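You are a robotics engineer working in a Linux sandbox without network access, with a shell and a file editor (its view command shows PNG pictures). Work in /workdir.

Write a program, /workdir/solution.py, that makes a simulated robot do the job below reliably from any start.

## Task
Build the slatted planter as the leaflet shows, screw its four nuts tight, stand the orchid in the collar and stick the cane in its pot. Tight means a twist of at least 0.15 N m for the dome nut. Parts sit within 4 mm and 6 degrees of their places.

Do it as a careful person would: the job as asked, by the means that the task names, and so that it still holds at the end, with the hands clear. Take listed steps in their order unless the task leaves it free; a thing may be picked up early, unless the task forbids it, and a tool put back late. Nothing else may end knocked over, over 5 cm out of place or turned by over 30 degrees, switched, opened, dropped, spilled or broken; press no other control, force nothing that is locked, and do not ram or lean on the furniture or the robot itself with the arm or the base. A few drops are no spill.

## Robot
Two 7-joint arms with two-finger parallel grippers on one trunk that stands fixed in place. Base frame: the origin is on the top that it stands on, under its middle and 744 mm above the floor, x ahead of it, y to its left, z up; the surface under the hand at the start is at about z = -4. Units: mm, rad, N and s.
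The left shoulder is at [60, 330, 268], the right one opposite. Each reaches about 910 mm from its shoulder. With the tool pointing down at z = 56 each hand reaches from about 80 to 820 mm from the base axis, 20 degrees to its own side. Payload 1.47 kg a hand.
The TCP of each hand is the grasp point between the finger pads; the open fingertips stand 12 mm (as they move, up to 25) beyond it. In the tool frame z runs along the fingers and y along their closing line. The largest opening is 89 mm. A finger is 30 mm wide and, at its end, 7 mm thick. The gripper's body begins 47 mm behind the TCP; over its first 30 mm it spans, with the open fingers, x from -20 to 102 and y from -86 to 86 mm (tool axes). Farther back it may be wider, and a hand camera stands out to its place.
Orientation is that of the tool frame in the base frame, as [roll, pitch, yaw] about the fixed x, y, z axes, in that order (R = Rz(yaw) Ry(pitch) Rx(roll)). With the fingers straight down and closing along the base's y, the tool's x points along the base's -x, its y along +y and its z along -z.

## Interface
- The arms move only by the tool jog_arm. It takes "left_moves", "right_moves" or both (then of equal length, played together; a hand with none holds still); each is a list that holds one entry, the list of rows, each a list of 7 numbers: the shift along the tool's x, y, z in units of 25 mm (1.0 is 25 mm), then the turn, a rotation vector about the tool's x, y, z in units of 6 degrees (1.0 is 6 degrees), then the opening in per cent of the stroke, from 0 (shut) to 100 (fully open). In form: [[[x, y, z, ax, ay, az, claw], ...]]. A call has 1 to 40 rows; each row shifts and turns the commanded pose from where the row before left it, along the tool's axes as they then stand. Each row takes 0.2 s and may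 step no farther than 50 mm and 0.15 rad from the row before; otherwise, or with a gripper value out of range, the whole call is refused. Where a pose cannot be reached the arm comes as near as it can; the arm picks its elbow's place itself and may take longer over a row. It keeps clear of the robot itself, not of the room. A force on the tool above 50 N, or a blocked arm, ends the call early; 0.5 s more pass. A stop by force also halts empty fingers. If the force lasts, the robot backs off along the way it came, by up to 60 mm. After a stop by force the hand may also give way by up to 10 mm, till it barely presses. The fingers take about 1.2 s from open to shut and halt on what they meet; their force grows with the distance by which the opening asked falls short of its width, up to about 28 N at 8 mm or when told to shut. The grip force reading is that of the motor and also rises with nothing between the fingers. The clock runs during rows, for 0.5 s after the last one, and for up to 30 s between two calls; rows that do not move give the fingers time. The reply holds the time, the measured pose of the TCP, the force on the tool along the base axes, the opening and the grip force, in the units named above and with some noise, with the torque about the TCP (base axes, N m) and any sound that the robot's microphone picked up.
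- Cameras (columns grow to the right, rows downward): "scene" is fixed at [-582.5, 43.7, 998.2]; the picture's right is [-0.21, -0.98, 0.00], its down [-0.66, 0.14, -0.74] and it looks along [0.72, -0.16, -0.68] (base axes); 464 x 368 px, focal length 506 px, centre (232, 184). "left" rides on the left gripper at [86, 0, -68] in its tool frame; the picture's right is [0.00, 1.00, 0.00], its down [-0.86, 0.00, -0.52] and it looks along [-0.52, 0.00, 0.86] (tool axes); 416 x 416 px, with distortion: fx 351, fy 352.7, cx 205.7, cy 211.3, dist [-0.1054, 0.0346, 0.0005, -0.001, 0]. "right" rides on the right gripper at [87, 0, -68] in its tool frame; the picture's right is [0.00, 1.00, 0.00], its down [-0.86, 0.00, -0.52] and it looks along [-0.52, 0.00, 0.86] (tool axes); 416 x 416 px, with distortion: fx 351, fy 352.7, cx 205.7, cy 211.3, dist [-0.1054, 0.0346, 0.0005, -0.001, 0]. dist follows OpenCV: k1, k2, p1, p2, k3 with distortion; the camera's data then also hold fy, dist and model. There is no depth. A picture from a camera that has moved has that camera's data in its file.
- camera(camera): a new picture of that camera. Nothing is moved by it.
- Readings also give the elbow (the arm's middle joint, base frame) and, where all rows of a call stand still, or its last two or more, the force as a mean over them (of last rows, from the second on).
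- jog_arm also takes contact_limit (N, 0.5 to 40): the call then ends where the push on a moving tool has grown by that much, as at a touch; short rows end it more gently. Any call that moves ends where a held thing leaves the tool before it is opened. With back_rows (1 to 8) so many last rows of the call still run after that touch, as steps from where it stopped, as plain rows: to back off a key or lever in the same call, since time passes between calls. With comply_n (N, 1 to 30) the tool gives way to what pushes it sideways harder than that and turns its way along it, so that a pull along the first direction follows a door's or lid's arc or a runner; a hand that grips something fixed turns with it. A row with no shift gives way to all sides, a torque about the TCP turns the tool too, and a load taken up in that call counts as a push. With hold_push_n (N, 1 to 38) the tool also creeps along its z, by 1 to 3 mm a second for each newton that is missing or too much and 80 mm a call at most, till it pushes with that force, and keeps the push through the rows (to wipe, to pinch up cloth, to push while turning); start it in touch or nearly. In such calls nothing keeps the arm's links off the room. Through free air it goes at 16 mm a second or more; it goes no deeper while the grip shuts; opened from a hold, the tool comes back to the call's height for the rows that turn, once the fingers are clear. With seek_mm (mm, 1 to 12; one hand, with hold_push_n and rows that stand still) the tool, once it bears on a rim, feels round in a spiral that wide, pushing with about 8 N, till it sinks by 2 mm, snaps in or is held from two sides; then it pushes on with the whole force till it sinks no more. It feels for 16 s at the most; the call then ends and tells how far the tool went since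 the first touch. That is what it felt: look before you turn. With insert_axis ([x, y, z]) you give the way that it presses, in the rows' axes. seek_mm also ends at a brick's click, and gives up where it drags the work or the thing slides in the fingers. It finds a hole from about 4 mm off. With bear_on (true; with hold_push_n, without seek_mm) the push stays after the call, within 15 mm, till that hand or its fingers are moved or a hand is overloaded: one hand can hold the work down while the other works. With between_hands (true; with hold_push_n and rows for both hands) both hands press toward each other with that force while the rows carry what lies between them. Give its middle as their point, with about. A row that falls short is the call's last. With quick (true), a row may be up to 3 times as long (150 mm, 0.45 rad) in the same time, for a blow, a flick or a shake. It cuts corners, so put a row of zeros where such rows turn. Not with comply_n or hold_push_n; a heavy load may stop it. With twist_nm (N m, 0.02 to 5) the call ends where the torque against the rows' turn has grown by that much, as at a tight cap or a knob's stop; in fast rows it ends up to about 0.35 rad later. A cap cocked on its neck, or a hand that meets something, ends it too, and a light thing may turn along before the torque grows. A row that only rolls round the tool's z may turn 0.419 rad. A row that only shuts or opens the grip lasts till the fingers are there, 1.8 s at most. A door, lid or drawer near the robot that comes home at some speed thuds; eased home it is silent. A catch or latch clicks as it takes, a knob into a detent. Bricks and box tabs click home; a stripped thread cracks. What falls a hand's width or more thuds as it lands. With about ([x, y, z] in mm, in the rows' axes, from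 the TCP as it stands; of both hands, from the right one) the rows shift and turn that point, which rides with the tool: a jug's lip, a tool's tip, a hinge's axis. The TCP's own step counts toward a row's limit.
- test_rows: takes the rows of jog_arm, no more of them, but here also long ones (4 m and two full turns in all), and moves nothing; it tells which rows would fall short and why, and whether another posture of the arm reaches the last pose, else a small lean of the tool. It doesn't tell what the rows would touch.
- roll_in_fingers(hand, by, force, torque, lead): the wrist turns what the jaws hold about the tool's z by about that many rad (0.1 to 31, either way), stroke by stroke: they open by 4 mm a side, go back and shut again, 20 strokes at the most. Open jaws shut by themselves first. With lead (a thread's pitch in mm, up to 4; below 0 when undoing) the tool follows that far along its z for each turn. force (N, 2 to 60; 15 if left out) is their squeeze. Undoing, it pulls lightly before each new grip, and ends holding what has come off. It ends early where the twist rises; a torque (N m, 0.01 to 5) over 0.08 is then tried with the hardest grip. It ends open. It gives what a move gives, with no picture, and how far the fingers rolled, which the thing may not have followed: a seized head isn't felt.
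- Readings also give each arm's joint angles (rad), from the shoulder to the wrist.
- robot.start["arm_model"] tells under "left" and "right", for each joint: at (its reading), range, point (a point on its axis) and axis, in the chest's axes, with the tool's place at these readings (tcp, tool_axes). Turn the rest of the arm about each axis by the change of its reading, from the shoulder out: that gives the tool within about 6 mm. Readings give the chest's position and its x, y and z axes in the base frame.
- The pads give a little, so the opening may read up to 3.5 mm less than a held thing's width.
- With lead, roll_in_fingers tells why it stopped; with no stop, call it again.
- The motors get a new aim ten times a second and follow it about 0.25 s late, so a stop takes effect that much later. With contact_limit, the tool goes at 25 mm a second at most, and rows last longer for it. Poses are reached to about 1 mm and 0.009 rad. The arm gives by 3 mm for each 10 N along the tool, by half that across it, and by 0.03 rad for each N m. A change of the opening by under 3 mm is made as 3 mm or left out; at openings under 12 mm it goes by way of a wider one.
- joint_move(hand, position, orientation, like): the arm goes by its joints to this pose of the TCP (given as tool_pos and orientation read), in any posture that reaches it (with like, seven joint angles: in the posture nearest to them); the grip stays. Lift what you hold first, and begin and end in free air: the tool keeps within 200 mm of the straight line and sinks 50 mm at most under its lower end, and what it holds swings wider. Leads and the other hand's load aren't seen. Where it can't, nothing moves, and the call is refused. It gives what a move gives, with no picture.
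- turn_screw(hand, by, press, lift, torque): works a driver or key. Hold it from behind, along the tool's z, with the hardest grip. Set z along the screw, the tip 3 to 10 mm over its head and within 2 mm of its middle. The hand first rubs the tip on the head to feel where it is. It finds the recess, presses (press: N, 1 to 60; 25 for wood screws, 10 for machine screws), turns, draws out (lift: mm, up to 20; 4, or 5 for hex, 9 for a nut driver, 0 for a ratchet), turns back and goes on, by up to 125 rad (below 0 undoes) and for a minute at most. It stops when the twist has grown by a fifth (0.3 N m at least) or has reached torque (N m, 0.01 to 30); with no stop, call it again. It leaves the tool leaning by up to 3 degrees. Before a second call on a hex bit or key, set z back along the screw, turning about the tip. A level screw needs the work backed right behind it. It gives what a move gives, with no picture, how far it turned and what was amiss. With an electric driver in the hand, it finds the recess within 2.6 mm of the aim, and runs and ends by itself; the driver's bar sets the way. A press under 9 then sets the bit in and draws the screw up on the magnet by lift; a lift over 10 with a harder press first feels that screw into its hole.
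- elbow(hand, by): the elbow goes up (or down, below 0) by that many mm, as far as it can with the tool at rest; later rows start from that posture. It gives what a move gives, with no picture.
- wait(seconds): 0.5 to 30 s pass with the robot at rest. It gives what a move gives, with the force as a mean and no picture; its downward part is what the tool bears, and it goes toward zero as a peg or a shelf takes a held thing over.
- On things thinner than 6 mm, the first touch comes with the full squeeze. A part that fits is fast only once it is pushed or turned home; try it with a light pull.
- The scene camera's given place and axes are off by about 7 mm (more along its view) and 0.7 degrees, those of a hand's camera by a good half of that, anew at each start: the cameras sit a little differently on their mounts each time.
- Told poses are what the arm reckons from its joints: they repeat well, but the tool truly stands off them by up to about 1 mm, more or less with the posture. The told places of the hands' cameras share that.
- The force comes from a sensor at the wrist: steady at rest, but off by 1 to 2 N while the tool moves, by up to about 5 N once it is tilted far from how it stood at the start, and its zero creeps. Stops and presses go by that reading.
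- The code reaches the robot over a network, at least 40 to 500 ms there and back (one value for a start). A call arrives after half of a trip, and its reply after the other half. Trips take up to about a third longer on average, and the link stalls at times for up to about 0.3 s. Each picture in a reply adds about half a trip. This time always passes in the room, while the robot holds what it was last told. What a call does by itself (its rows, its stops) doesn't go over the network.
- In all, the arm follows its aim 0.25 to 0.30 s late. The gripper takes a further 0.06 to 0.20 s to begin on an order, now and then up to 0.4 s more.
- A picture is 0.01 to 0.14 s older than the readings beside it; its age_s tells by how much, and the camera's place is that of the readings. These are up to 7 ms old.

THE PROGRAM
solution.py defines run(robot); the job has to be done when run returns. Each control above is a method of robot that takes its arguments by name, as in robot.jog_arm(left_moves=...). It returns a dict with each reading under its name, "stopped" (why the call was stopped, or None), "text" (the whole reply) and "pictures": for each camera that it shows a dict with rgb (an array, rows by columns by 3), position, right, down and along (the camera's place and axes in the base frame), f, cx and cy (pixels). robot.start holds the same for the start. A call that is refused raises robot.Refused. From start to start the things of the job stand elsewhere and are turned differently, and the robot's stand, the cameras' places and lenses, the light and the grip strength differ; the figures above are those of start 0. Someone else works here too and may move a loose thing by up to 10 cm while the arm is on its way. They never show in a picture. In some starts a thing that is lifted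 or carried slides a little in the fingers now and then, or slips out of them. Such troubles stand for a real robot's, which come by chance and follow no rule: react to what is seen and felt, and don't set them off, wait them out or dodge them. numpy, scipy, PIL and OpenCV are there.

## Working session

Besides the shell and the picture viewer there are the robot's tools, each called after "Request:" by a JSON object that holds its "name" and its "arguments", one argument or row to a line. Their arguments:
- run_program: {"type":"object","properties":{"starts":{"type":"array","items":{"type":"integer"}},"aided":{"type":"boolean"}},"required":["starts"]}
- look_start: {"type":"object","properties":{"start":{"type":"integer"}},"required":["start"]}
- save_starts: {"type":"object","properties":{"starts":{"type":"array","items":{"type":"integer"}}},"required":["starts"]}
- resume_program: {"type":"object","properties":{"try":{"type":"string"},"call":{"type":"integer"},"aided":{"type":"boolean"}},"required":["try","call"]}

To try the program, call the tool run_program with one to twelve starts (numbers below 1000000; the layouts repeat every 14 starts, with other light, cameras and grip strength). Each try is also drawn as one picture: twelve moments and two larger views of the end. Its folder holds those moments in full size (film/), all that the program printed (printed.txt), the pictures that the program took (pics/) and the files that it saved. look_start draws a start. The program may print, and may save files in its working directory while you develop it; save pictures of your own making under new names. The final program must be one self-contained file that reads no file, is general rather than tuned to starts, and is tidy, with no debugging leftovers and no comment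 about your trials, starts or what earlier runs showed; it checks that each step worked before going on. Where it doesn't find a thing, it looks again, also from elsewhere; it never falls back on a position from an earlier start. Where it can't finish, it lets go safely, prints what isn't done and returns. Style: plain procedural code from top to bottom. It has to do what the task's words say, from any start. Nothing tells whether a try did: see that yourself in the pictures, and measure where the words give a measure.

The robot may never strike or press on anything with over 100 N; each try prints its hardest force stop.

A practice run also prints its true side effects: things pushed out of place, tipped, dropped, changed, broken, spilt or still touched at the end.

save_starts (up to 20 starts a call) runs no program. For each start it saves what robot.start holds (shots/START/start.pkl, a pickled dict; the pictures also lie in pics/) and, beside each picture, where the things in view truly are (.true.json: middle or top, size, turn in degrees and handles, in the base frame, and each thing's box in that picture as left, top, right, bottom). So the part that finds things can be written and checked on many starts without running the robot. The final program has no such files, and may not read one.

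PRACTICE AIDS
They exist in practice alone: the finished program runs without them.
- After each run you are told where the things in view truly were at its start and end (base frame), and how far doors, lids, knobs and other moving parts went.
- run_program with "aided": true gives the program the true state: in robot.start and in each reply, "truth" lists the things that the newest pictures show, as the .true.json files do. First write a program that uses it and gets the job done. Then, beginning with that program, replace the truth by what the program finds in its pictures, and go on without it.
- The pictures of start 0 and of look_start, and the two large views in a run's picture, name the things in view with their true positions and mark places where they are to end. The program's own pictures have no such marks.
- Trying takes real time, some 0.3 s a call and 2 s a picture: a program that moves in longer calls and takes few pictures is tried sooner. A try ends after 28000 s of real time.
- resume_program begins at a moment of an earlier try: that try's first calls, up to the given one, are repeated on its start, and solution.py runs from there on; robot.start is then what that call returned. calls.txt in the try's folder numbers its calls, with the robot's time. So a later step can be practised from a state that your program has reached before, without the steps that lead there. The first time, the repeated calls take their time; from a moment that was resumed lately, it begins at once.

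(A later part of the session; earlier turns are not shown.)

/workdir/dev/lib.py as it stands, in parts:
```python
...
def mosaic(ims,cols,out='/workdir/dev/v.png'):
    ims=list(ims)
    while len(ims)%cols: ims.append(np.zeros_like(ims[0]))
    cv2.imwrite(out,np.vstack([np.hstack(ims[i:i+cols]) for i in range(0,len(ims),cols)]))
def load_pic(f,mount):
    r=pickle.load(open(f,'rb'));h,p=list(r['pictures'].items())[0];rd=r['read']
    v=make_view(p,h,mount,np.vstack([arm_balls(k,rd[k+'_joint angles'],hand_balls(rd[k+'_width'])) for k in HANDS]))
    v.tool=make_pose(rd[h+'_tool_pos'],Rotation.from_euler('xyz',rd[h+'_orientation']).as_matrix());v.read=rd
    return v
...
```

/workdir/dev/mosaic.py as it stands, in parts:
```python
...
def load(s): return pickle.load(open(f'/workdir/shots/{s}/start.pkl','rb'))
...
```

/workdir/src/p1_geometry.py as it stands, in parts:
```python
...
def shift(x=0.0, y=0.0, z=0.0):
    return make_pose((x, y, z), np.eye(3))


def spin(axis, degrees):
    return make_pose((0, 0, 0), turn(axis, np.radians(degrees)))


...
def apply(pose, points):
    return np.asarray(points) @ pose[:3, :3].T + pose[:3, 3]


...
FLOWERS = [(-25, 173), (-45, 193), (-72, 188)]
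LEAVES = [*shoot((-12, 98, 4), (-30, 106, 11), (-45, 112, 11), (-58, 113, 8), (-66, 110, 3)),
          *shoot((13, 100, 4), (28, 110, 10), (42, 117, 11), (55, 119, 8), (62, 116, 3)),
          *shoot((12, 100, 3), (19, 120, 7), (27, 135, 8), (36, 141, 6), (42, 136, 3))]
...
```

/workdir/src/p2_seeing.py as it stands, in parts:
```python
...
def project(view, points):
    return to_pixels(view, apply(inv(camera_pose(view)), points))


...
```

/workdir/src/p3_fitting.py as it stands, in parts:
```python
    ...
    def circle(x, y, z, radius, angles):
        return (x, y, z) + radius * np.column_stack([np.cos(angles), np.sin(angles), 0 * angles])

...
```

```bash
cd /workdir && cat src/p7*.py; cat dev/build.py dev/debug.py dev/ed.py
```

```text
# ---------------------------------------------------------------- the steps of the job

# How far a held thing may be from where the fingers are thought to have it.
IN_HAND = {"slat": (3, 0.6, 2, 0.3, 3, 0.4), "nut": (1.5, 1.5, 1, 1, 1, 0), "orchid": (2, 2, 1, 1, 1, 0),
           "cane": (3, 3, 1, 1.5, 1.5, 0)}
HOLE_DEPTH = 50
PITCH = 1.0
TIGHT = 0.25
TURNING_HAND = np.array([(0, 0, 0, 35), (0, 0, -55, 78), (0, 0, -115, 70), (0, 0, -175, 46)]
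                        + [(*apply(spin(Z, degrees), (92, 0, -84)), 22) for degrees in range(0, 360, 15)])


def line_up(job, place):
    """Measures the held thing and the frame in one picture. Returns the tool's pose with the thing at its place."""
    hold = job.hold
    view = look(job, hold.hand)
    pose, share = fit(view, held_thing(job), IN_HAND[hold.thing["kind"]], [job.frame])
    if share < 0.6:
        raise RuntimeError(f"the {hold.thing['kind']} does not show in the fingers")
    hold.grasp = inv(pose) @ tool_pose(job, hold.hand)
    view.free = cv2.erode(unhidden(view, [held_thing(job)]), np.ones((5, 5)))
    if not locate(job, view, job.frame):
        raise RuntimeError("the frame does not show")
    return job.frame["pose"] @ place @ hold.grasp


def height_over(job, seat):
    return tool_pose(job, job.hold.hand)[Z, 3] - seat[Z, 3]


def feel_in(job, seat, start, end, play):
    """Lowers the held thing from one height over its seat to another. Where it catches, it tries a little aside."""
    for attempt in range(7):
        aside = shift(*apply(spin(Z, 137.5 * attempt), (play * np.sqrt(attempt), 0, 0))) @ seat
        must_glide(job, job.hold.hand, shift(z=start) @ aside, 10)
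        if not glide(job, job.hold.hand, shift(z=end) @ aside, 1.2, contact_limit=3):
            return True
        start = height_over(job, seat) + 3
    return False


def bear_down(job, depth):
    """Lowers the held thing straight down, by some depth at the most, till it rests on something."""
    hand = job.hold.hand
    end = shift(z=-depth) @ job.aim[hand]
    if depth > 10:
        glide(job, hand, shift(z=8) @ end, 4, contact_limit=4)
    glide(job, hand, end, 1.2, contact_limit=3)


def slat_place(layer, side):
    """The even layers are dark and lie across the deck's boards."""
    return spin(Z, 90 * (layer % 2 == 0)) @ shift(0, side * ROD_OFFSET, DECK_TOP + layer * SLAT_HEIGHT)


def make_room(job):
    """Moves the parts away that the fingers could not get at beside the finished planter."""
    finished = dict(job.frame, parts=[("slat", slat_place(layer, side)) for layer in range(5) for side in (-1, 1)])
    for thing in of_kind(job, "slat") + of_kind(job, "nut"):
        if gap(moved(thing["pose"], LOAD_BALLS[thing["kind"]]), [finished]) < 55:
            later = SimpleNamespace(**{**vars(job), "things": [*job.things, finished]})
            if not any(hold.cost < 6 for hold in ways_to_take(later, [thing])):
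                move_aside(job, thing)


def lay_slat(job, layer, side):
    """Threads a slat over two rods."""
    if layer < 3 and side < 0:
        make_room(job)
    place = slat_place(layer, side)
    tips = ROD_TIP - place[Z, 3]
    place = fetch(job, "slat", [place, place @ spin(Z, 180)], tips + 28, pale=layer % 2 == 1)
    for _ in range(3):
        seat = line_up(job, place)
        if feel_in(job, seat, tips + 4, max(tips - 13, 3), 0.35):
            bear_down(job, height_over(job, seat) + 2)
            if height_over(job, seat) < 2.5:
                job.built.append(("slat", place))
                let_go(job)
                return
        must_glide(job, job.hold.hand, shift(z=tips + 28 - height_over(job, seat)) @ job.aim[job.hold.hand], 5)
    raise RuntimeError("the slat does not go over the rods")


def best_press(job, hand, rod, other_joints):
    """The cost, the tool's pose and the posture to start from, for pressing on the top slat across from a rod."""
    options, around = [], [*obstacles(job), arm_thing(OTHER[hand], other_joints, TURNING_HAND)]
    for along, degrees, lean, roll in product((0, -rod[Y] / 2), range(-90, 91, 45), (25, 50), (0, 90, 270)):
        spot = np.array([-rod[X], along, STACK_TOP + 6])
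        pose = job.frame["pose"] @ shift(*spot) @ spin(Z, heading(spot[:2] - rod) + degrees) @ spin(Y, lean) @ DOWN
        pose = pose @ shift(7 if roll else 15) @ spin(Z, roll) @ shift(z=-fingertip(0))
        cost, back, _ = stance(hand, pose, 0, 10, around)
        options.append((cost + 0.5 * pose[:2, Z] @ (0, -MIRROR[hand]), pose, back))
    options.sort(key=lambda option: option[0])
    for cost, pose, back in options[:6]:
        if cost < np.inf and plan_route(hand, back, SWUNG_OUT, hand_balls(0), [t for t in around if t["kind"] != "wall"]):
            return cost, pose, back
    return np.inf, None, None


def hold_frame(job, hand, rod):
    """Presses the frame down with shut fingers, so that it does not turn with the nut."""
    cost, pose, back = best_press(job, hand, rod, joints(job, OTHER[hand]))
    if cost == np.inf:
        raise RuntimeError("the frame cannot be held")
    set_fingers(job, hand, 0)
    travel(job, hand, back)
    must_glide(job, hand, pose, 10)
    free = job.reading[hand + "_ft_force"][Z]
    glide(job, hand, shift(z=-12) @ pose, 1.2, contact_limit=3)
    for _ in range(4):
        must_glide(job, hand, shift(z=-1.2) @ job.aim[hand])
        if job.reading[hand + "_ft_force"][Z] - free > 6:
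            return
    raise RuntimeError("the fingers do not bear on the frame")


def free_turn(job, hand):
    """How many degrees the wrist can turn back and ahead, in steps of one flat of a nut."""
    limits, around = [], [*screens(job, job.frame), other_arm(job, hand)]
    for way in (-MIRROR[hand], MIRROR[hand]):
        many = joints(job, hand) + np.outer(way * np.radians(np.arange(30, 300, 30)), np.eye(7)[6])
        free = (way * many[:, 6] < 2.3) & (arm_gap(hand, many, hand_balls(36), around) > 8)
        limits.append(30 * np.cumprod(free).sum())
    return limits


def twist(job, hand, degrees, pace, advance=0.0, **options):
    """Turns the tool about its axis by so many degrees a row, while it advances along it."""
    return jog(job, hand, np.r_[0, 0, advance, 0, 0, np.radians(degrees)], int(abs(degrees) / pace) + 1, **options)


def screw_down(job, seat):
    """Turns the held nut down its rod, stroke by stroke, till it withstands a firm twist."""
    hand, width = job.hold.hand, job.hold.way.open
    back, ahead = free_turn(job, hand)
    stroke, turned = back + ahead, 0
    while stroke and turned < 11 * 360:
        advance = min(PITCH * ahead / 360, height_over(job, seat) + 1)
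        before = joints(job, hand)[6]
        stopped = twist(job, hand, ahead, 20, advance, twist_nm=0.1)
        if stopped and twist(job, hand, 40, 1.5, twist_nm=TIGHT):
            return
        turned += ahead
        set_fingers(job, hand, width)
        twist(job, hand, -stroke, 23)
        set_fingers(job, hand, 0)
        ahead = stroke
    raise RuntimeError("the nut does not get tight")


def fit_nut(job, rod):
    """Sets a nut on a rod and screws it tight, while the other hand holds the frame."""
    places = [shift(*rod, STACK_TOP) @ spin(Z, degrees) for degrees in range(0, 360, 30)]
    tolls = {}
    for hand in HANDS:
        upright = SimpleNamespace(thing=None, hand=hand, way=PINCHES["nut"][0], grasp=PINCHES["nut"][0].grasp)
        cost, _, posture = best_place(job, upright, [job.frame["pose"] @ place for place in places], 5, {})
        tolls[hand] = best_press(job, OTHER[hand], rod, posture)[0] if cost < np.inf else np.inf
    place = fetch(job, "nut", places, 36, hand_costs=tolls)
    helper = OTHER[job.hold.hand]
    seat = line_up(job, place)
    if not feel_in(job, seat, 12, 6.8, 0.5):
        raise RuntimeError("the nut does not go onto the rod")
    bear_down(job, 6)
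    hold_frame(job, helper, rod)
    screw_down(job, seat)
    job.built.append(("nut", place))
    let_go(job)
    must_glide(job, helper, shift(z=10) @ job.aim[helper], 4)
    must_glide(job, helper, job.aim[helper] @ shift(z=-BACK_OFF), 15)


def stand_orchid(job):
    """Stands the pot in the collar."""
    place = fetch(job, "orchid", [shift(z=DECK_TOP) @ spin(Z, degrees) for degrees in (0, 180)], 115)
    seat = line_up(job, place)
    must_glide(job, job.hold.hand, shift(z=100) @ seat, 10)
    if not feel_in(job, seat, 15, 5, 1.0):
        raise RuntimeError("the pot does not go into the collar")
    bear_down(job, 9)
    job.built.append(("orchid", place))
    let_go(job)


def stick_cane(job):
    """Sticks the cane into the hole in the middle of the pot."""
    hole = job.built[-1][1] @ shift(z=SOIL_TOP - HOLE_DEPTH)
    place = fetch(job, "cane", [hole @ spin(Z, degrees) for degrees in range(0, 360, 30)], HOLE_DEPTH + 125)
    seat = line_up(job, place)
    must_glide(job, job.hold.hand, shift(z=HOLE_DEPTH + 115) @ seat, 10)
    must_glide(job, job.hold.hand, shift(z=HOLE_DEPTH + 15) @ seat, 10)
    seat = line_up(job, place)
    if not feel_in(job, seat, HOLE_DEPTH + 4, HOLE_DEPTH - 8, 1.0):
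        raise RuntimeError("the cane does not go into the hole")
    bear_down(job, HOLE_DEPTH + 20)
    job.built.append(("cane", place))
    let_go(job)


def begin(robot):
    job = SimpleNamespace(robot=robot, reading=robot.start, table=-4.0, table_colour={}, things=[], built=[],
                          frame=None, hold=None, parked=set(), empty=[], failures=[],
                          mount={hand: np.zeros(6) for hand in HANDS}, claw=dict.fromkeys(HANDS, 100))
    job.aim = {hand: tool_pose(job, hand) for hand in HANDS}
    return job


def list_steps():
    steps = [("finding the parts", survey, ())]
    steps += [(f"a slat of layer {layer + 1}", lay_slat, (layer, side)) for layer in range(5) for side in (-1, 1)]
    steps += [("a nut", fit_nut, (rod,)) for rod in RODS]
    return steps + [("the orchid", stand_orchid, ()), ("the cane", stick_cane, ())]


def run(robot):
    job = begin(robot)
    for name, step, arguments in list_steps():
        step(job, *arguments)
# build.py final | dev [only=python-list] [resume=RUN:STEP] [extra=file]
import sys,glob,pickle,base64,zlib
src=''.join(open(f).read() for f in sorted(glob.glob('/workdir/src/p*.py')))
if sys.argv[1]!='final':
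    o=dict(a.split('=',1) for a in sys.argv[2:]);res=None
    if 'resume' in o:
        run,step=o['resume'].split(':');st,n=pickle.load(open(f'/workdir/runs/{run}/state{int(step):02d}.pkl','rb'))
        res=(base64.b64encode(zlib.compress(pickle.dumps(st))).decode(),int(step),n);print('resume',run,'call',n)
    if 'extra' in o: src+='\n'+open(o['extra']).read()
    src+=f"\n_ONLY={o.get('only')}\n_RESUME={res!r}\n"+open('/workdir/dev/debug.py').read()
compile(src,'s','exec');open('/workdir/solution.py','w').write(src);print(len(src.splitlines()),'lines')


# ======== DEV HOOKS ========
import pickle as _pk, time as _tm, base64 as _b64, zlib as _zl
np.set_printoptions(precision=2,suppress=True,linewidth=220)
_G={'n':0,'t0':_tm.time()}
def _sb(a,b):
    s=step_between(a,b);return np.r_[s[:3],np.degrees(s[3:])]
def _ps(p): return '(%.1f %.1f %.1f h%.1f t%.1f)'%(*p[:3,3],heading(p[:3,0]),tilt(p))
class _R:
    def __init__(s,r): s.r=r;s.start=r.start;s.Refused=r.Refused
    def __getattr__(s,k):
        def f(**kw):
            try: r=getattr(s.r,k)(**kw)
            except s.r.Refused as e: print('  REFUSED',k,{a:np.round(b,2) if a!='hand' else b for a,b in kw.items() if 'moves' not in a},e);raise
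            _G['n']+=1;n=_G['n']
            h=kw.get('hand') or ('left' if 'left_moves' in kw else 'right')
            if k=='camera':
                j=_G['job'];p=r['pictures'][kw['camera']]
                _pk.dump(dict(pictures=r['pictures'],truth=r.get('truth'),read={a:b for a,b in j.reading.items() if a!='pictures'},job=_state(j)),open('v%04d.pkl'%n,'wb'));print('  #%d pic'%n)
            elif h+'_tool_pos' in r:
                print('  #%d %.0fs %s %s'%(n,r['time_s'],k[:5],h[0]),np.array(r[h+'_tool_pos']),'F',r[h+'_ft_force'],'M',r[h+'_moment'],'q7',r[h+'_joint angles'][6],'w',r[h+'_width'],r[h+'_finger_force'],'q',np.array(r[h+'_joint angles']) if k=='joint_move' else '',{a:b for a,b in kw.items() if a not in('hand','position','orientation','like') and 'moves' not in a} or '','STOP '+r['stopped'][:130] if r['stopped'] else '',{a:b for a,b in r.items() if not a.startswith(('stopped','left_','right_','chest','left joints','right joints')) and a not in('text','stopped','time_s','truth','pictures')} or '')
            if 'truth' in r: _G['truth']=r['truth']
            return r
        return f
def _state(j): return {k:v for k,v in vars(j).items() if k not in('robot','reading')}
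def _trace(name,show):
    f=globals()[name]
    def g(*a,**k):
        t=_tm.process_time();r=f(*a,**k);m=show(r,*a,**k)
        if m: print(' ',name,m,'[%.1fs]'%(_tm.process_time()-t))
        return r
    globals()[name]=g
_trace('fit',lambda r,v,t,*a,**k:'%s %s d%s share %.2f'%(t['kind'],_ps(r[0]),_sb(t['pose'],r[0]),r[1]))
_trace('sightings',lambda r,j,v,kind,*a,**k:kind+' '+' '.join('%.2f(%d,%d,%d)'%(t['score'],*t['pose'][:2,3],heading(t['pose'][:3,0])) for t in r[:12]))
_trace('calibrate',lambda r,j,h:'%s %s %s frame %s'%(h,j.mount[h][:3],np.degrees(j.mount[h][3:]),_ps(j.frame['pose'])))
_trace('glide',lambda r,j,h,g,*a,**k:'err %s %s'%(tool_pose(j,h)[:3,3]-g[:3,3],_sb(g,tool_pose(j,h))[3:]))
_trace('travel',lambda r,j,h,g,*a,**k:'err %s'%(tool_pose(j,h)[:3,3]-j.aim[h][:3,3]))
_trace('best_hold',lambda r,*a,**k:'%.2f %s %s pick %.2f grasp %s'%(r[0],r[1].hand,_ps(r[1].thing['pose']),r[1].cost,_ps(r[1].grasp@DOWN)) if r[1] else 'none')
_begin,_list=begin,list_steps
def begin(robot):
    j=_G['job']=_begin(_R(robot))
    if _RESUME: vars(j).update(_pk.loads(_zl.decompress(_b64.b64decode(_RESUME[0]))));_G['n']=_RESUME[2]
    if j.frame and 'parts' not in j.frame:
        j.frame['parts']=j.built;of_kind(j,'leaflet')[0]['parts']=[('sheet',spin(Y,30))]
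    return j
def list_steps():
    def wrapped(i,name,step):
        def g(j,*a):
            print('STEP',i,name,'call',_G['n'],'real %.0fs'%(_tm.time()-_G['t0']))
            if i not in _G: _G[i]=1;_pk.dump((_state(j),_G['n']),open('state%02d.pkl'%i,'wb'))
            step(j,*a)
            if _G.get('truth'): print('TRUTH',[(t['name'][-6:],t['centre'],t['yaw'],t['tilt']) for t in _G['truth'] if 'slat' not in t['name']])
            _G[i+1]=1;_pk.dump((_state(j),_G['n']),open('state%02d.pkl'%(i+1),'wb'))
        return g
    L=[(n,wrapped(i,n,s),a) for i,(n,s,a) in enumerate(_list())]
    return [x for i,x in enumerate(L) if i>=(_RESUME[1] if _RESUME else 0) and (_ONLY is None or i in _ONLY)]
_run=run
def run(robot):
    import traceback
    try: _run(robot)
    except Exception: print('CRASH',traceback.format_exc())
    print('END real %.0fs calls %d'%(_tm.time()-_G['t0'],_G['n']));print(' '*2500)
def sub(f,a,b,n=1):
    s=open(f).read();assert s.count(a)>=1,(f,a);open(f,'w').write(s.replace(a,b) if n==0 else s.replace(a,b,n))
def between(f,a,b,new):
    s=open(f).read();i=s.index(a);j=s.index(b,i) if b else len(s);open(f,'w').write(s[:i]+new+s[j:])
P1,P2,P3,P4,P5,P6,P7=[f'/workdir/src/{n}.py' for n in 'p1_geometry p2_seeing p3_fitting p4_moving p5_survey p6_handling p7_job'.split()]
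```

```bash
cd /workdir && cp -r src src_bak2 && python3 dev/build.py dev 'only=[15,16]' resume=011_start3:11 && cat dev/dry.py dev/t16.py dev/lib.py
```

```text
resume 011_start3 call 228
1512 lines
# offline kinematic dry run: python3 dry.py LAYOUT[:seed] ...
import lib,traceback
from lib import *
G=vars(lib)
L=pickle.load(open('layouts.pkl','rb'))
class Ref(Exception): pass
S=SimpleNamespace()
def read():
    r={'stopped':None}
    for h in HANDS:
        p=posture_pose(h,S.q[h]);r[h+'_tool_pos']=p[:3,3];r[h+'_orientation']=Rotation.from_matrix(p[:3,:3]).as_euler('xyz')
        r[h+'_joint angles']=S.q[h];r[h+'_width']=S.w[h];S.f+=7;r[h+'_ft_force']=[0,0,S.f]
    return r
class Bot:
    Refused=Ref
    def joint_move(s,hand,like,**k): S.q[hand]=np.array(like);S.moves+=1;return read()
def jog_(job,hand,step,count,**o):
    n=int(norm(step[:3])/15+norm(step[3:])/.2)+1;q=S.q[hand].copy();W=np.array([1,1,1,300,300,300])
    for i in list(range(1,n+1))+[n,n]:
        g=job.aim[hand]@step_pose(step*i/n);p=posture_pose(hand,q)
        J=np.array([step_between(p,posture_pose(hand,q+e*1e-4))*W/1e-4 for e in np.eye(7)]).T;e=step_between(p,g)*W
        q=np.clip(q+J.T@np.linalg.solve(J@J.T+25*np.eye(6),e),JOINT_LOW,JOINT_HIGH)
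    if norm(e)>3: S.log.append('q%s'%q);return 'the arm fell short'
    S.q[hand]=q;job.aim[hand]=job.aim[hand]@step_pose(step);job.reading=read()
def fingers_(job,hand,w):
    S.w[hand]=w if w or job.hold and job.hold.hand!=hand else S.grip;job.reading=read();return S.w[hand]
_take=take
def take_(job,hold):
    S.grip=hold.way.width;S.log.append('%s%.1f/%d'%(hold.hand[0],hold.cost,hold.way.lean));return _take(job,hold)
def line_(job,place,*a): S.seat=job.frame['pose']@place@job.hold.grasp;return S.seat
_bp=best_press
def screw_(job,*a): S.log.append('turn%s press%.1f'%(list(map(int,free_turn(job,job.hold.hand))),S.pc))
def bp_(*a): r=_bp(*a);S.pc=r[0];return r
G.update(jog=jog_,set_fingers=fingers_,take=take_,relocate=lambda *a:True,line_up=line_,screw_down=screw_,best_press=bp_,
  bear_down=lambda job,d:G['must_glide'](job,job.hold.hand,S.seat),search=lambda *a,**k:None,check_part=lambda *a,**k:True)
for a in sys.argv[1:]:
    s,*seed=map(int,a.split(':'));things,st=pickle.loads(pickle.dumps(L[s]))
    if s==4:
        for t in things:
            if t['kind'] in('cane','holder'): t['pose'][:2,3]=(874,201)
        P=[t for t in things if t.get('pale')];min(P,key=lambda t:t['score'])['pale']=False
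    if seed:
        rng=np.random.default_rng(seed[0]*100+s)
        for t in rng.permutation([t for t in things if t['kind'] in('slat','nut','orchid','frame','holder')]):
            for _ in range(20):
                p=shift(*rng.uniform(-70,70,2))@t['pose']@spin(Z,rng.uniform(-180,180))
                B=LOAD_BALLS.get(t['kind'],np.array([(x,y,20,20.) for x in(-1,0,1) for y in(-1,0,1)])*([56,56,1,1] if t['kind']=='frame' else [15,15,1,1]))
                if gap(moved(p,B),[u for u in things if u is not t and u['kind']!='cane']+[dict(kind='trunk',pose=shift())])>15:
                    t['pose']=p
                    if t['kind']=='holder': [u for u in things if u['kind']=='cane'][0]['pose'][:2,3]=p[:2,3]
                    break
    S.q={h:np.array(st[h+'_joint angles']) for h in HANDS};S.w=dict.fromkeys(HANDS,88.8);S.f=0;S.moves=0
    bot=Bot();bot.start=read();job=begin(bot);job.things=things;job.frame=of_kind(job,'frame')[0];job.built=job.frame['parts']
    out=[];T0=time.time()
    for name,step,args in list_steps()[1:]:
        S.log=[];t0=time.time();m=S.moves
        try: step(job,*args)
        except RuntimeError as e: pickle.dump({k:v for k,v in vars(job).items() if k!='robot'},open(f'/tmp/fail{s}.pkl','wb'));S.tb=sys.exc_info()[2];out.append('FAIL %s: %s %s'%(name,e,S.log));break
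        out.append(('' if 'slat' in name else '\n   '+name+' ')+' '.join(S.log)+'[%d,%.0fs]'%(S.moves-m,time.time()-t0))
    print(a,' '.join(out),'total %.0fs'%(time.time()-T0),flush=True)
import sys
exec(open('dry.py').read())
tb=S.tb
while tb.tb_next: tb=tb.tb_next
V=tb.tb_frame.f_locals
if 'room_at_ends' in V:
    print(V['ends'],V['room_at_ends'],len(V['stops']),len(V['cramped']),V['_'],[ (t['kind'],round(float(gap(arm_balls(V['hand'],V['goal'],V['balls'])[4:],[t])))) for t in V['things'] if t['kind'] not in('slat','nut')],posture_pose(V['hand'],V['goal']))
else:
    for t in of_kind(job,V['kind']):
        print(t['pose'][:2,3],heading(t['pose'][:,0]))
        for h in HANDS:
            for w in PINCHES[t['kind']]:
                p=t['pose']@w.grasp;Q=postures(h,p)
                if len(Q):
                    B=np.vstack([moved(p@shift(z=-b),hand_balls(w.open)) for b in (0,15,35,60,85)]);O=obstacles(job,None if t['kind']=='orchid' else t)
                    print(h,w.lean,w.grasp[:3,3],len(Q),'%.1f'%best_posture(h,p,O)[0],'%.1f'%stance(h,p,w.open,45,O)[0],[(u['kind'],round(float(gap(B,[u])),1)) for u in O if gap(B,[u])<20])
if 'room_at_ends' in V:
    h=V['hand'];g=V['goal'];p=posture_pose(h,g);print('other',joints(job,OTHER[h]),tool_pose(job,OTHER[h])[:3,3],job.frame['pose'][:3,3])
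    for q in waypoints(h,p,g):
        B=arm_balls(h,q,V['balls']);print(q,posture_pose(h,q)[:3,3].round(),[(t['kind'],round(float(gap(B[4:],[t]))),int(gap(B[4:,None],[t]).argmin())) for t in V['things'] if gap(B[4:],[t])<25])
import sys,glob,pickle,time
for _f in sorted(glob.glob('/workdir/src/p*.py')): exec(compile(open(_f).read(),_f,'exec'))
np.set_printoptions(precision=2,suppress=True,linewidth=220)
KIND={'planter frame':'frame','dark slat':'slat','pale slat':'slat','dome nut':'nut','potted orchid':'orchid','orchid cane':'holder'}
def load_survey(s,n=12):
    d=pickle.load(open(glob.glob(f'/workdir/runs/00[56]_start{s}/survey.pkl')[0],'rb'))
    job=SimpleNamespace(table=-4.,mount={h:np.zeros(6) for h in HANDS},table_colour={})
    views=[]
    for v in d['views']:
        if v['cam']=='scene': continue
        balls=np.vstack([arm_balls(h,v['q'][h],hand_balls(88.8)) for h in HANDS])
        views.append(make_view(v,v['cam'],job.mount[v['cam']],balls))
    views=views[:n]
    g=make_grid((300,0),150,6)*[1,2.2];P=np.dstack([g,0*g[...,0]-4])
    for h in HANDS:
        c=[sample(v.colour,project(v,P))[sample(v.free,project(v,P))>0] for v in views if v.hand==h]
        if c: job.table_colour[h]=np.median(np.vstack(c),0)
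    T=[]
    for t in d['truth']:
        k=KIND.get(t['name'])
        if k:
            p=shift(*t['centre'][:2],t['foot_top_z'][0])@spin(Z,t['yaw'])
            if k=='orchid': p=p@shift(10.3)
            T.append(dict(kind=k,pose=p,name=t['name']))
    return job,views,T
def draw(view,things,scale=1,mask=True):
    im=view.lens['rgb'].copy()
    if mask: im[view.free==0]=im[view.free==0]//2+np.array([0,0,100],np.uint8)
    im=cv2.resize(im,None,fx=scale,fy=scale,interpolation=cv2.INTER_CUBIC)
    for t in things:
        for pts in apply(inv(camera_pose(view))@t['pose'],corners(SOLIDS[t['kind']])):
            if pts[:,2].min()>10:
                u=np.clip((to_pixels(view,pts)+.5)*scale-.5,-1e4,1e4)
                cv2.polylines(im,[cv2.convexHull(u.round().astype(np.int32))],True,(255,0,255),1)
    return im[::-1,::-1,::-1]
def mosaic(ims,cols,out='/workdir/dev/v.png'):
    ims=list(ims)
    while len(ims)%cols: ims.append(np.zeros_like(ims[0]))
    cv2.imwrite(out,np.vstack([np.hstack(ims[i:i+cols]) for i in range(0,len(ims),cols)]))
def load_pic(f,mount):
    r=pickle.load(open(f,'rb'));h,p=list(r['pictures'].items())[0];rd=r['read']
    v=make_view(p,h,mount,np.vstack([arm_balls(k,rd[k+'_joint angles'],hand_balls(rd[k+'_width'])) for k in HANDS]))
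    v.tool=make_pose(rd[h+'_tool_pos'],Rotation.from_euler('xyz',rd[h+'_orientation']).as_matrix());v.read=rd
    return v
def draw_fit(view,thing,others=(),size=500,zoom=True):
    m=match_edges(view,thing,others,2);u=project(view,apply(thing['pose'],m.points))
    lo=np.clip(u.min(0)-15,0,415);sz=(u.max(0)-lo).max()+15
    if not zoom: lo,sz=np.zeros(2),416
    z=size/sz
    im=cv2.warpAffine(view.lens['rgb'],np.array([[z,0,-lo[0]*z],[0,z,-lo[1]*z]]),(size,size),flags=cv2.INTER_CUBIC)
    for a,b,k in zip(u,m.pixels,m.weights):
        A=tuple(((a-lo)*z).round().astype(int));B=tuple(((b-lo)*z).round().astype(int))
        cv2.line(im,A,B,(255,0,0));cv2.circle(im,A,1,(0,255,255) if k>.5 else (255,0,255),-1)
    return im[::-1,::-1,::-1]
def sb(a,b):
    s=step_between(a,b);return np.r_[s[:3],np.degrees(s[3:])]
```

Request:
{"name": "resume_program", "arguments": {
  "try": "011_start3",
  "call": 228,
  "aided": true
}}

```text
start 3: the program ran to its end; ended at 538 s after 35 calls; force stops 0; side effects: none; picture: runs/014_start3/film.png
truly, at the start (base frame, mm): planter frame middle [478.0, 143.0, 49.0], turned 175.0 degrees; dark slat middle [261.0, 347.0, 4.0], turned 131.0 degrees; dark slat middle [290.0, 214.0, 4.0], turned 133.0 degrees; pale slat middle [258.0, 138.0, 4.0], turned -8.0 degrees; pale slat middle [420.0, -35.0, 4.0], turned -14.0 degrees; dark slat middle [288.0, 498.0, 4.0], turned -81.0 degrees; dark slat middle [488.0, 433.0, 4.0], turned 168.0 degrees; pale slat middle [262.0, 90.0, 4.0], turned 161.0 degrees; pale slat middle [232.0, -108.0, 4.0], turned -11.0 degrees; dark slat middle [597.0, 320.0, 4.0], turned -106.0 degrees; dark slat middle [342.0, 685.0, 4.0], turned -26.0 degrees; potted orchid middle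 [529.0, -214.0, 100.0], turned 62.0 degrees; orchid cane middle [392.0, -232.0, 66.0], turned -89.0 degrees; dome nut middle [672.0, 443.0, 6.0], turned 96.0 degrees; dome nut middle [493.0, 318.0, 6.0], turned -171.0 degrees; dome nut middle [567.0, 504.0, 6.0], turned -83.0 degrees
truly, at the end (base frame, mm): planter frame middle [478.0, 143.0, 49.0], turned 175.0 degrees; dark slat middle [534.0, 138.0, 85.0], turned -95.0 degrees; dark slat middle [534.0, 138.0, 57.0], turned 85.0 degrees; pale slat middle [474.0, 87.0, 71.0], turned 175.0 degrees; pale slat middle [483.0, 198.0, 44.0], turned -5.0 degrees; dark slat middle [423.0, 147.0, 57.0], turned -95.0 degrees; dark slat middle [422.0, 147.0, 30.0], turned 85.0 degrees; pale slat middle [483.0, 199.0, 71.0], turned -5.0 degrees; pale slat middle [474.0, 87.0, 44.0], turned -5.0 degrees; dark slat middle [423.0, 147.0, 85.0], turned 85.0 degrees; dark slat middle [534.0, 137.0, 30.0], turned -95.0 degrees; potted orchid middle [469.0, 144.0, 126.0], turned 0.0 degrees; orchid cane middle [478.0, 144.0, 152.0], turned -34.0 degrees; dome nut middle [672.0, 443.0, 6.0], turned 96.0 degrees; dome nut middle [493.0, 318.0, 6.0], turned -171.0 degrees; dome nut middle [567.0, 504.0, 6.0], turned -83.0 degrees
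```

```bash
cd /workdir && cut -c1-330 runs/014_start3/printed.txt; ls runs/014_start3 runs/014_start3/pics
```

```text
STEP 15 the orchid call 228 real 1s
  best_hold 1.79 left (534.0 -204.0 -3.3 h64.0 t0.0) pick 1.72 grasp (1.6 -0.0 110.4 h180.0 t20.0) [0.0s]
  #229 475s jog_a l [537.1 175.9 192.9] F [-0.7, 0.1, -0.5] M [-0.02, -0.09, 0.03] q7 -1.628 w 66.9 0.1 q    
  #230 479s joint l [ 547.5 -176.7  187.4] F [-0.5, 0.3, -0.4] M [-0.04, -0.07, 0.02] q7 1.731 w 66.9 0.1 q [0.67 0.84 0.06 0.98 0.31 1.25 1.73]   
  travel err [ 0.04 -0.31  0.38] [0.0s]
  #231 pic
  fit orchid (533.4 -205.2 -3.1 h64.0 t0.0) d[-1.31 -0.02  0.2   0.01  0.03  0.01] share 0.82 [0.2s]
  #232 481s jog_a l [ 549.9 -178.2  186.4] F [-0.2, 0.4, -0.9] M [-0.07, 0.0, 0.03] q7 1.656 w 66.9 0.0 q    
  glide err [ 0.18  0.94 -0.82] [ 0.13  0.   -0.2 ] [0.0s]
  #233 487s jog_a l [ 534.1 -203.7  108. ] F [-0.4, -0.1, 0.1] M [0.02, -0.06, 0.01] q7 1.644 w 66.9 0.0 q  {'contact_limit': 5}  
  glide err [-0.22  0.09  0.65] [ 0.09 -0.11 -0.31] [0.0s]
  #234 489s jog_a l [ 534.4 -203.7  108.4] F [-0.2, -0.1, 0.2] M [0.04, -0.03, 0.01] q7 1.644 w 54.9 26.8 q    
  #235 491s jog_a l [ 534.1 -203.6  152.9] F [-0.2, -0.1, -1.5] M [0.01, -0.03, 0.01] q7 1.677 w 54.9 27.2 q    
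  glide err [-0.22  0.19  0.55] [-0.02  0.   -0.31] [0.0s]
  #236 493s joint l [479.3 142.5 279.6] F [-0.4, 0.3, -1.4] M [-0.04, -0.06, -0.01] q7 0.295 w 54.9 27.6 q [0.3  0.23 0.07 1.58 0.08 1.67 0.29]   
  #237 494s joint l [479.5 142.2 248.8] F [-0.3, -0.5, -1.1] M [0.07, -0.06, -0.04] q7 0.288 w 54.9 26.8 q [0.3  0.23 0.07 1.66 0.08 1.58 0.29]   
  travel err [0.1  0.11 0.45] [0.1s]
  #238 pic
  fit orchid (476.4 142.6 136.4 h-4.7 t0.5) d[-1.82  0.15 -0.88 -0.11  0.73 -0.  ] share 0.71 [0.3s]
  fit frame (477.2 142.9 -3.8 h175.3 t0.0) d[ 0.64 -0.64 -0.75 -0.01  0.02  0.02] share 0.89 [0.5s]
  #239 496s jog_a l [479.5 142.4 234.5] F [0.0, 0.2, -1.3] M [-0.03, -0.01, 0.01] q7 0.29 w 54.9 27.4 q    
  glide err [ 0.2   0.04 -0.07] [ 0.21 -0.04  0.1 ] [0.0s]
  #240 498s jog_a l [479.1 142.5 149.6] F [-0.2, 0.3, -1.4] M [-0.04, -0.03, 0.01] q7 0.276 w 54.9 27.2 q    
  glide err [-0.2   0.14  0.03] [ 0.21 -0.04  0.1 ] [0.0s]
  #241 501s jog_a l [479.4 143.1 139.9] F [-0.2, 0.2, -0.8] M [-0.03, -0.06, 0.01] q7 0.274 w 54.9 27.0 q  {'contact_limit': 3}  
  glide err [0.1  0.74 0.33] [ 0.21 -0.1   0.1 ] [0.0s]
  #242 503s jog_a l [479.4 143.2 134.5] F [-0.2, 0.3, 0.5] M [-0.03, -0.12, 0.0] q7 0.272 w 54.9 27.6 q  {'contact_limit': 3} STOP stopped in row 7 (left hand): the force on the tool changed by as much as was asked; the commanded pose now lies on the row's line 
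  glide err [0.1  0.84 3.93] [0.21 0.02 0.1 ] [0.0s]
  #243 504s jog_a l [479.4 143.2 134.4] F [-0.6, 0.2, 0.1] M [-0.01, -0.12, 0.0] q7 0.272 w 67.2 0.1 q    
  #244 506s jog_a l [508.  140.5 215.4] F [-0.1, 0.2, -0.4] M [-0.03, 0.0, -0.01] q7 0.278 w 67.2 0.0 q    
  glide err [0.55 0.2  0.71] [-0.04 -0.   -0.11] [0.0s]
TRUTH [(' frame', [478.0, 143.0, 49.0], 175.0, 0), ('orchid', [469.0, 144.0, 126.0], 0.0, 0), ('d cane', [392.0, -232.0, 66.0], -89.0, 3), ('me nut', [672.0, 443.0, 6.0], 96.0, 0), ('me nut', [493.0, 318.0, 6.0], -171.0, 0), ('me nut', [567.0, 504.0, 6.0], -83.0, 0)]
STEP 16 the cane call 244 real 38s
  best_hold 0.57 left (390.0 -228.0 0.7 h0.0 t0.0) pick 0.07 grasp (3.5 -6.1 141.0 h120.0 t0.0) [0.2s]
  #245 508s jog_a l [508.  140.4 215. ] F [-0.1, 0.1, -0.5] M [-0.02, -0.01, -0.01] q7 0.278 w 60.5 0.0 q    
  #246 510s joint l [ 393.5 -234.4  226.3] F [-0.2, 0.1, -0.2] M [-0.01, -0.04, -0.02] q7 0.017 w 60.5 0.0 q [ 0.98  0.71  0.09  1.04 -0.07  1.4   0.02]   
  travel err [ 0.   -0.34 -0.36] [0.0s]
  #247 pic
  fit holder (388.5 -229.9 -3.6 h1.1 t0.0) d[-1.46 -1.85 -0.32  0.01  0.01  1.13] share 0.95 [0.1s]
  fit cane (388.5 -229.9 -0.7 h0.0 t3.0) d[-0.08 -0.07 -0.09  2.05  2.23 -0.  ] share 0.97 [0.1s]
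  #248 512s jog_a l [ 393.7 -234.2  226.3] F [0.0, 0.2, -0.5] M [-0.02, -0.01, -0.01] q7 0.017 w 29.1 0.0 q    
  #249 513s jog_a l [ 397.  -240.8  169.4] F [-0.6, 0.5, -0.2] M [-0.06, -0.09, -0.01] q7 0.023 w 29.1 0.1 q    
  glide err [ 0.26 -0.42 -0.33] [-0.09 -0.11  0.03] [0.0s]
  #250 516s jog_a l [ 396.9 -240.4  139.3] F [0.0, -0.5, 0.1] M [0.09, 0.0, 0.0] q7 0.024 w 29.1 0.0 q  {'contact_limit': 5}  
  glide err [ 0.16 -0.02 -0.43] [-0.09 -0.11  0.03] [0.0s]
  #251 518s jog_a l [ 396.9 -240.5  139.4] F [-0.1, -0.6, 0.3] M [0.07, -0.03, 0.0] q7 0.024 w 14.0 28.1 q    
  #252 520s jog_a l [ 398.3 -242.8  194.7] F [-0.2, -0.1, 0.0] M [0.02, -0.03, -0.01] q7 0.021 w 14.0 27.9 q    
  glide err [-0.57 -0.45  0.05] [-0.09 -0.11  0.14] [0.0s]
  #253 522s joint l [484.4 143.3 384.4] F [-0.1, 0.3, -0.7] M [-0.04, 0.0, -0.01] q7 0.33 w 14.0 27.8 q [ 0.48 -0.03 -0.06  1.62 -0.    1.55  0.33]   
  travel err [0.25 0.95 0.29] [0.0s]
  #254 pic
  fit cane (469.1 143.0 244.4 h55.2 t4.0) d[-0.81  1.7   0.01  1.    0.37 -0.  ] share 0.88 [0.1s]
  fit frame (477.7 142.3 -3.9 h175.4 t0.1) d[-0.61  0.6  -0.01  0.11  0.05  0.05] share 0.76 [0.9s]
  #255 524s jog_a l [483.1 142.2 373.8] F [-0.3, 0.2, -0.6] M [0.0, -0.04, -0.02] q7 0.36 w 14.0 27.8 q    
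  glide err [-0.22  0.28 -0.08] [0.13 0.02 0.19] [0.0s]
  #256 527s jog_a l [483.4 142.  273.8] F [-0.6, 0.6, -0.4] M [-0.07, -0.09, 0.0] q7 0.368 w 14.0 28.3 q    
  glide err [ 0.08  0.08 -0.08] [0.13 0.02 0.19] [0.0s]
  #257 pic
  fit cane (477.4 143.0 132.9 h55.2 t0.2) d[-0.05  0.51 -0.18  0.01 -0.09 -0.  ] share 0.68 [0.1s]
  fit frame (478.0 142.4 -3.8 h175.4 t0.1) d[-0.3  -0.13  0.02  0.12  0.04 -0.02] share 0.81 [0.8s]
  #258 529s jog_a l [484.4 142.4 262.5] F [-0.4, 0.1, -0.2] M [0.0, -0.05, -0.01] q7 0.367 w 14.0 27.4 q    
  glide err [ 0.23  0.43 -0.57] [0.21 0.05 0.18] [0.0s]
  #259 532s jog_a l [484.2 142.2 251.1] F [-0.7, 0.0, -0.4] M [0.02, -0.03, -0.01] q7 0.368 w 14.0 28.2 q  {'contact_limit': 3}  
  glide err [0.03 0.23 0.03] [ 0.21 -0.06  0.29] [0.0s]
  #260 534s jog_a l [484.3 142.2 226. ] F [-0.3, -0.3, 0.3] M [-0.03, -0.14, -0.02] q7 0.37 w 14.0 28.0 q  {'contact_limit': 4} STOP stopped in row 9 (left hand): the force on the tool changed by as much as was asked; the commanded pose now lies on the row's line 
  glide err [ 0.13  0.23 36.93] [0.16 0.11 0.18] [0.0s]
  #261 535s jog_a l [484.4 142.1 226. ] F [-0.4, -0.2, 0.1] M [0.0, -0.12, -0.03] q7 0.37 w 14.0 27.7 q  {'contact_limit': 3} STOP stopped in row 3 (left hand): the force on the tool changed by as much as was asked; the commanded pose now lies on the row's line 
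  glide err [ 0.23  0.13 44.93] [ 0.16 -0.01  0.18] [0.0s]
  #262 537s jog_a l [484.4 142.  225.9] F [-0.3, -0.1, -0.1] M [0.03, -0.05, -0.02] q7 0.37 w 29.7 0.0 q    
  #263 538s jog_a l [478. 142. 311.] F [-0.2, 0.6, -0.2] M [-0.07, -0.03, -0.02] q7 0.368 w 29.7 0.2 q    
  glide err [-0.72  0.5   0.19] [-0.    0.11 -0.  ] [0.0s]
TRUTH [(' frame', [478.0, 143.0, 49.0], 175.0, 0), ('orchid', [469.0, 144.0, 126.0], 0.0, 0), ('d cane', [478.0, 144.0, 152.0], -34.0, 1), ('me nut', [672.0, 443.0, 6.0], 96.0, 0), ('me nut', [493.0, 318.0, 6.0], -171.0, 0), ('me nut', [567.0, 504.0, 6.0], -83.0, 0)]
END real 87s calls 263
                                                                                                                                                                                                                                                                                                                                          
runs/014_start3:
calls.txt
film
film.png
pics
printed.txt
solution.py
state15.pkl
state16.pkl
state17.pkl
v0231.pkl
v0238.pkl
v0247.pkl
v0254.pkl
v0257.pkl

runs/014_start3/pics:
270_left.json
270_left.png
277_left.json
277_left.png
287_left.json
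287_left.png
294_left.json
294_left.png
298_left.json
298_left.png
```

View /workdir/runs/014_start3/film.png

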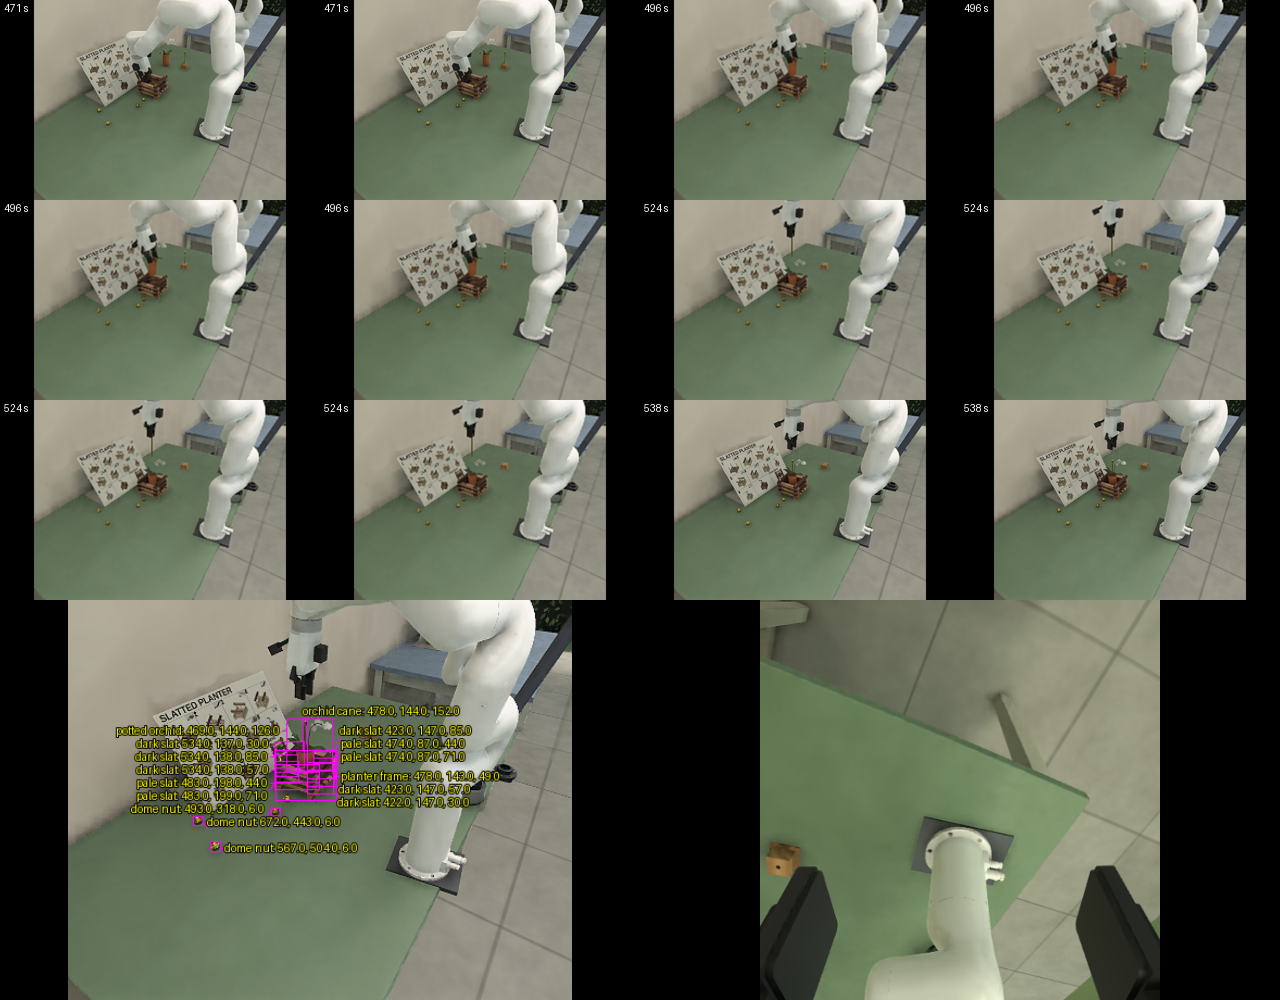

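```bash
cd /workdir/dev && cat > t21.py <<'E'
from lib import *
ims=[]
for n in (231,238,247,254,257):
    r=pickle.load(open(f'../runs/014_start3/v{n:04d}.pkl','rb'));job=SimpleNamespace(**r['job'])
    v=load_pic(f'../runs/014_start3/v{n:04d}.pkl',job.mount['left'])
    t=[t for t in r['truth'] if t['name']=='potted orchid'][0];print(t)
    p=shift(*t['centre'][:2],t['foot_top_z'][0])@spin(Z,t['yaw'])@shift(10.3)
    im=cv2.resize(v.lens['rgb'],None,fx=1.5,fy=1.5,interpolation=cv2.INTER_CUBIC)
    P=[(x,0,z) for x,z in FLOWERS]+[(x,y*h,z) for x,_,z,_,h,_,_ in LEAVES for y in(-1,1)]
    for u in project(v,apply(p,P)): cv2.circle(im,tuple(((u+.5)*1.5-.5).round().astype(int)),2,(255,0,255),-1)
    ims.append(im[::-1,::-1,::-1])
mosaic(ims,3)
E
python3 t21.py
```

```text
{'name': 'potted orchid', 'centre': [529.0, -214.0, 100.0], 'size': [146.0, 55.0, 206.0], 'yaw': 62.0, 'tilt': 0, 'foot_top_z': [-3.0, 203.0]}
{'name': 'potted orchid', 'centre': [467.0, 143.0, 239.0], 'size': [146.0, 55.0, 206.0], 'yaw': -1.0, 'tilt': 0, 'foot_top_z': [136.0, 342.0]}
{'name': 'potted orchid', 'centre': [469.0, 144.0, 126.0], 'size': [146.0, 55.0, 206.0], 'yaw': 0.0, 'tilt': 0, 'foot_top_z': [23.0, 229.0]}
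{'name': 'potted orchid', 'centre': [469.0, 144.0, 126.0], 'size': [146.0, 55.0, 206.0], 'yaw': 0.0, 'tilt': 0, 'foot_top_z': [23.0, 229.0]}
{'name': 'potted orchid', 'centre': [469.0, 144.0, 126.0], 'size': [146.0, 55.0, 206.0], 'yaw': 0.0, 'tilt': 0, 'foot_top_z': [23.0, 229.0]}
```

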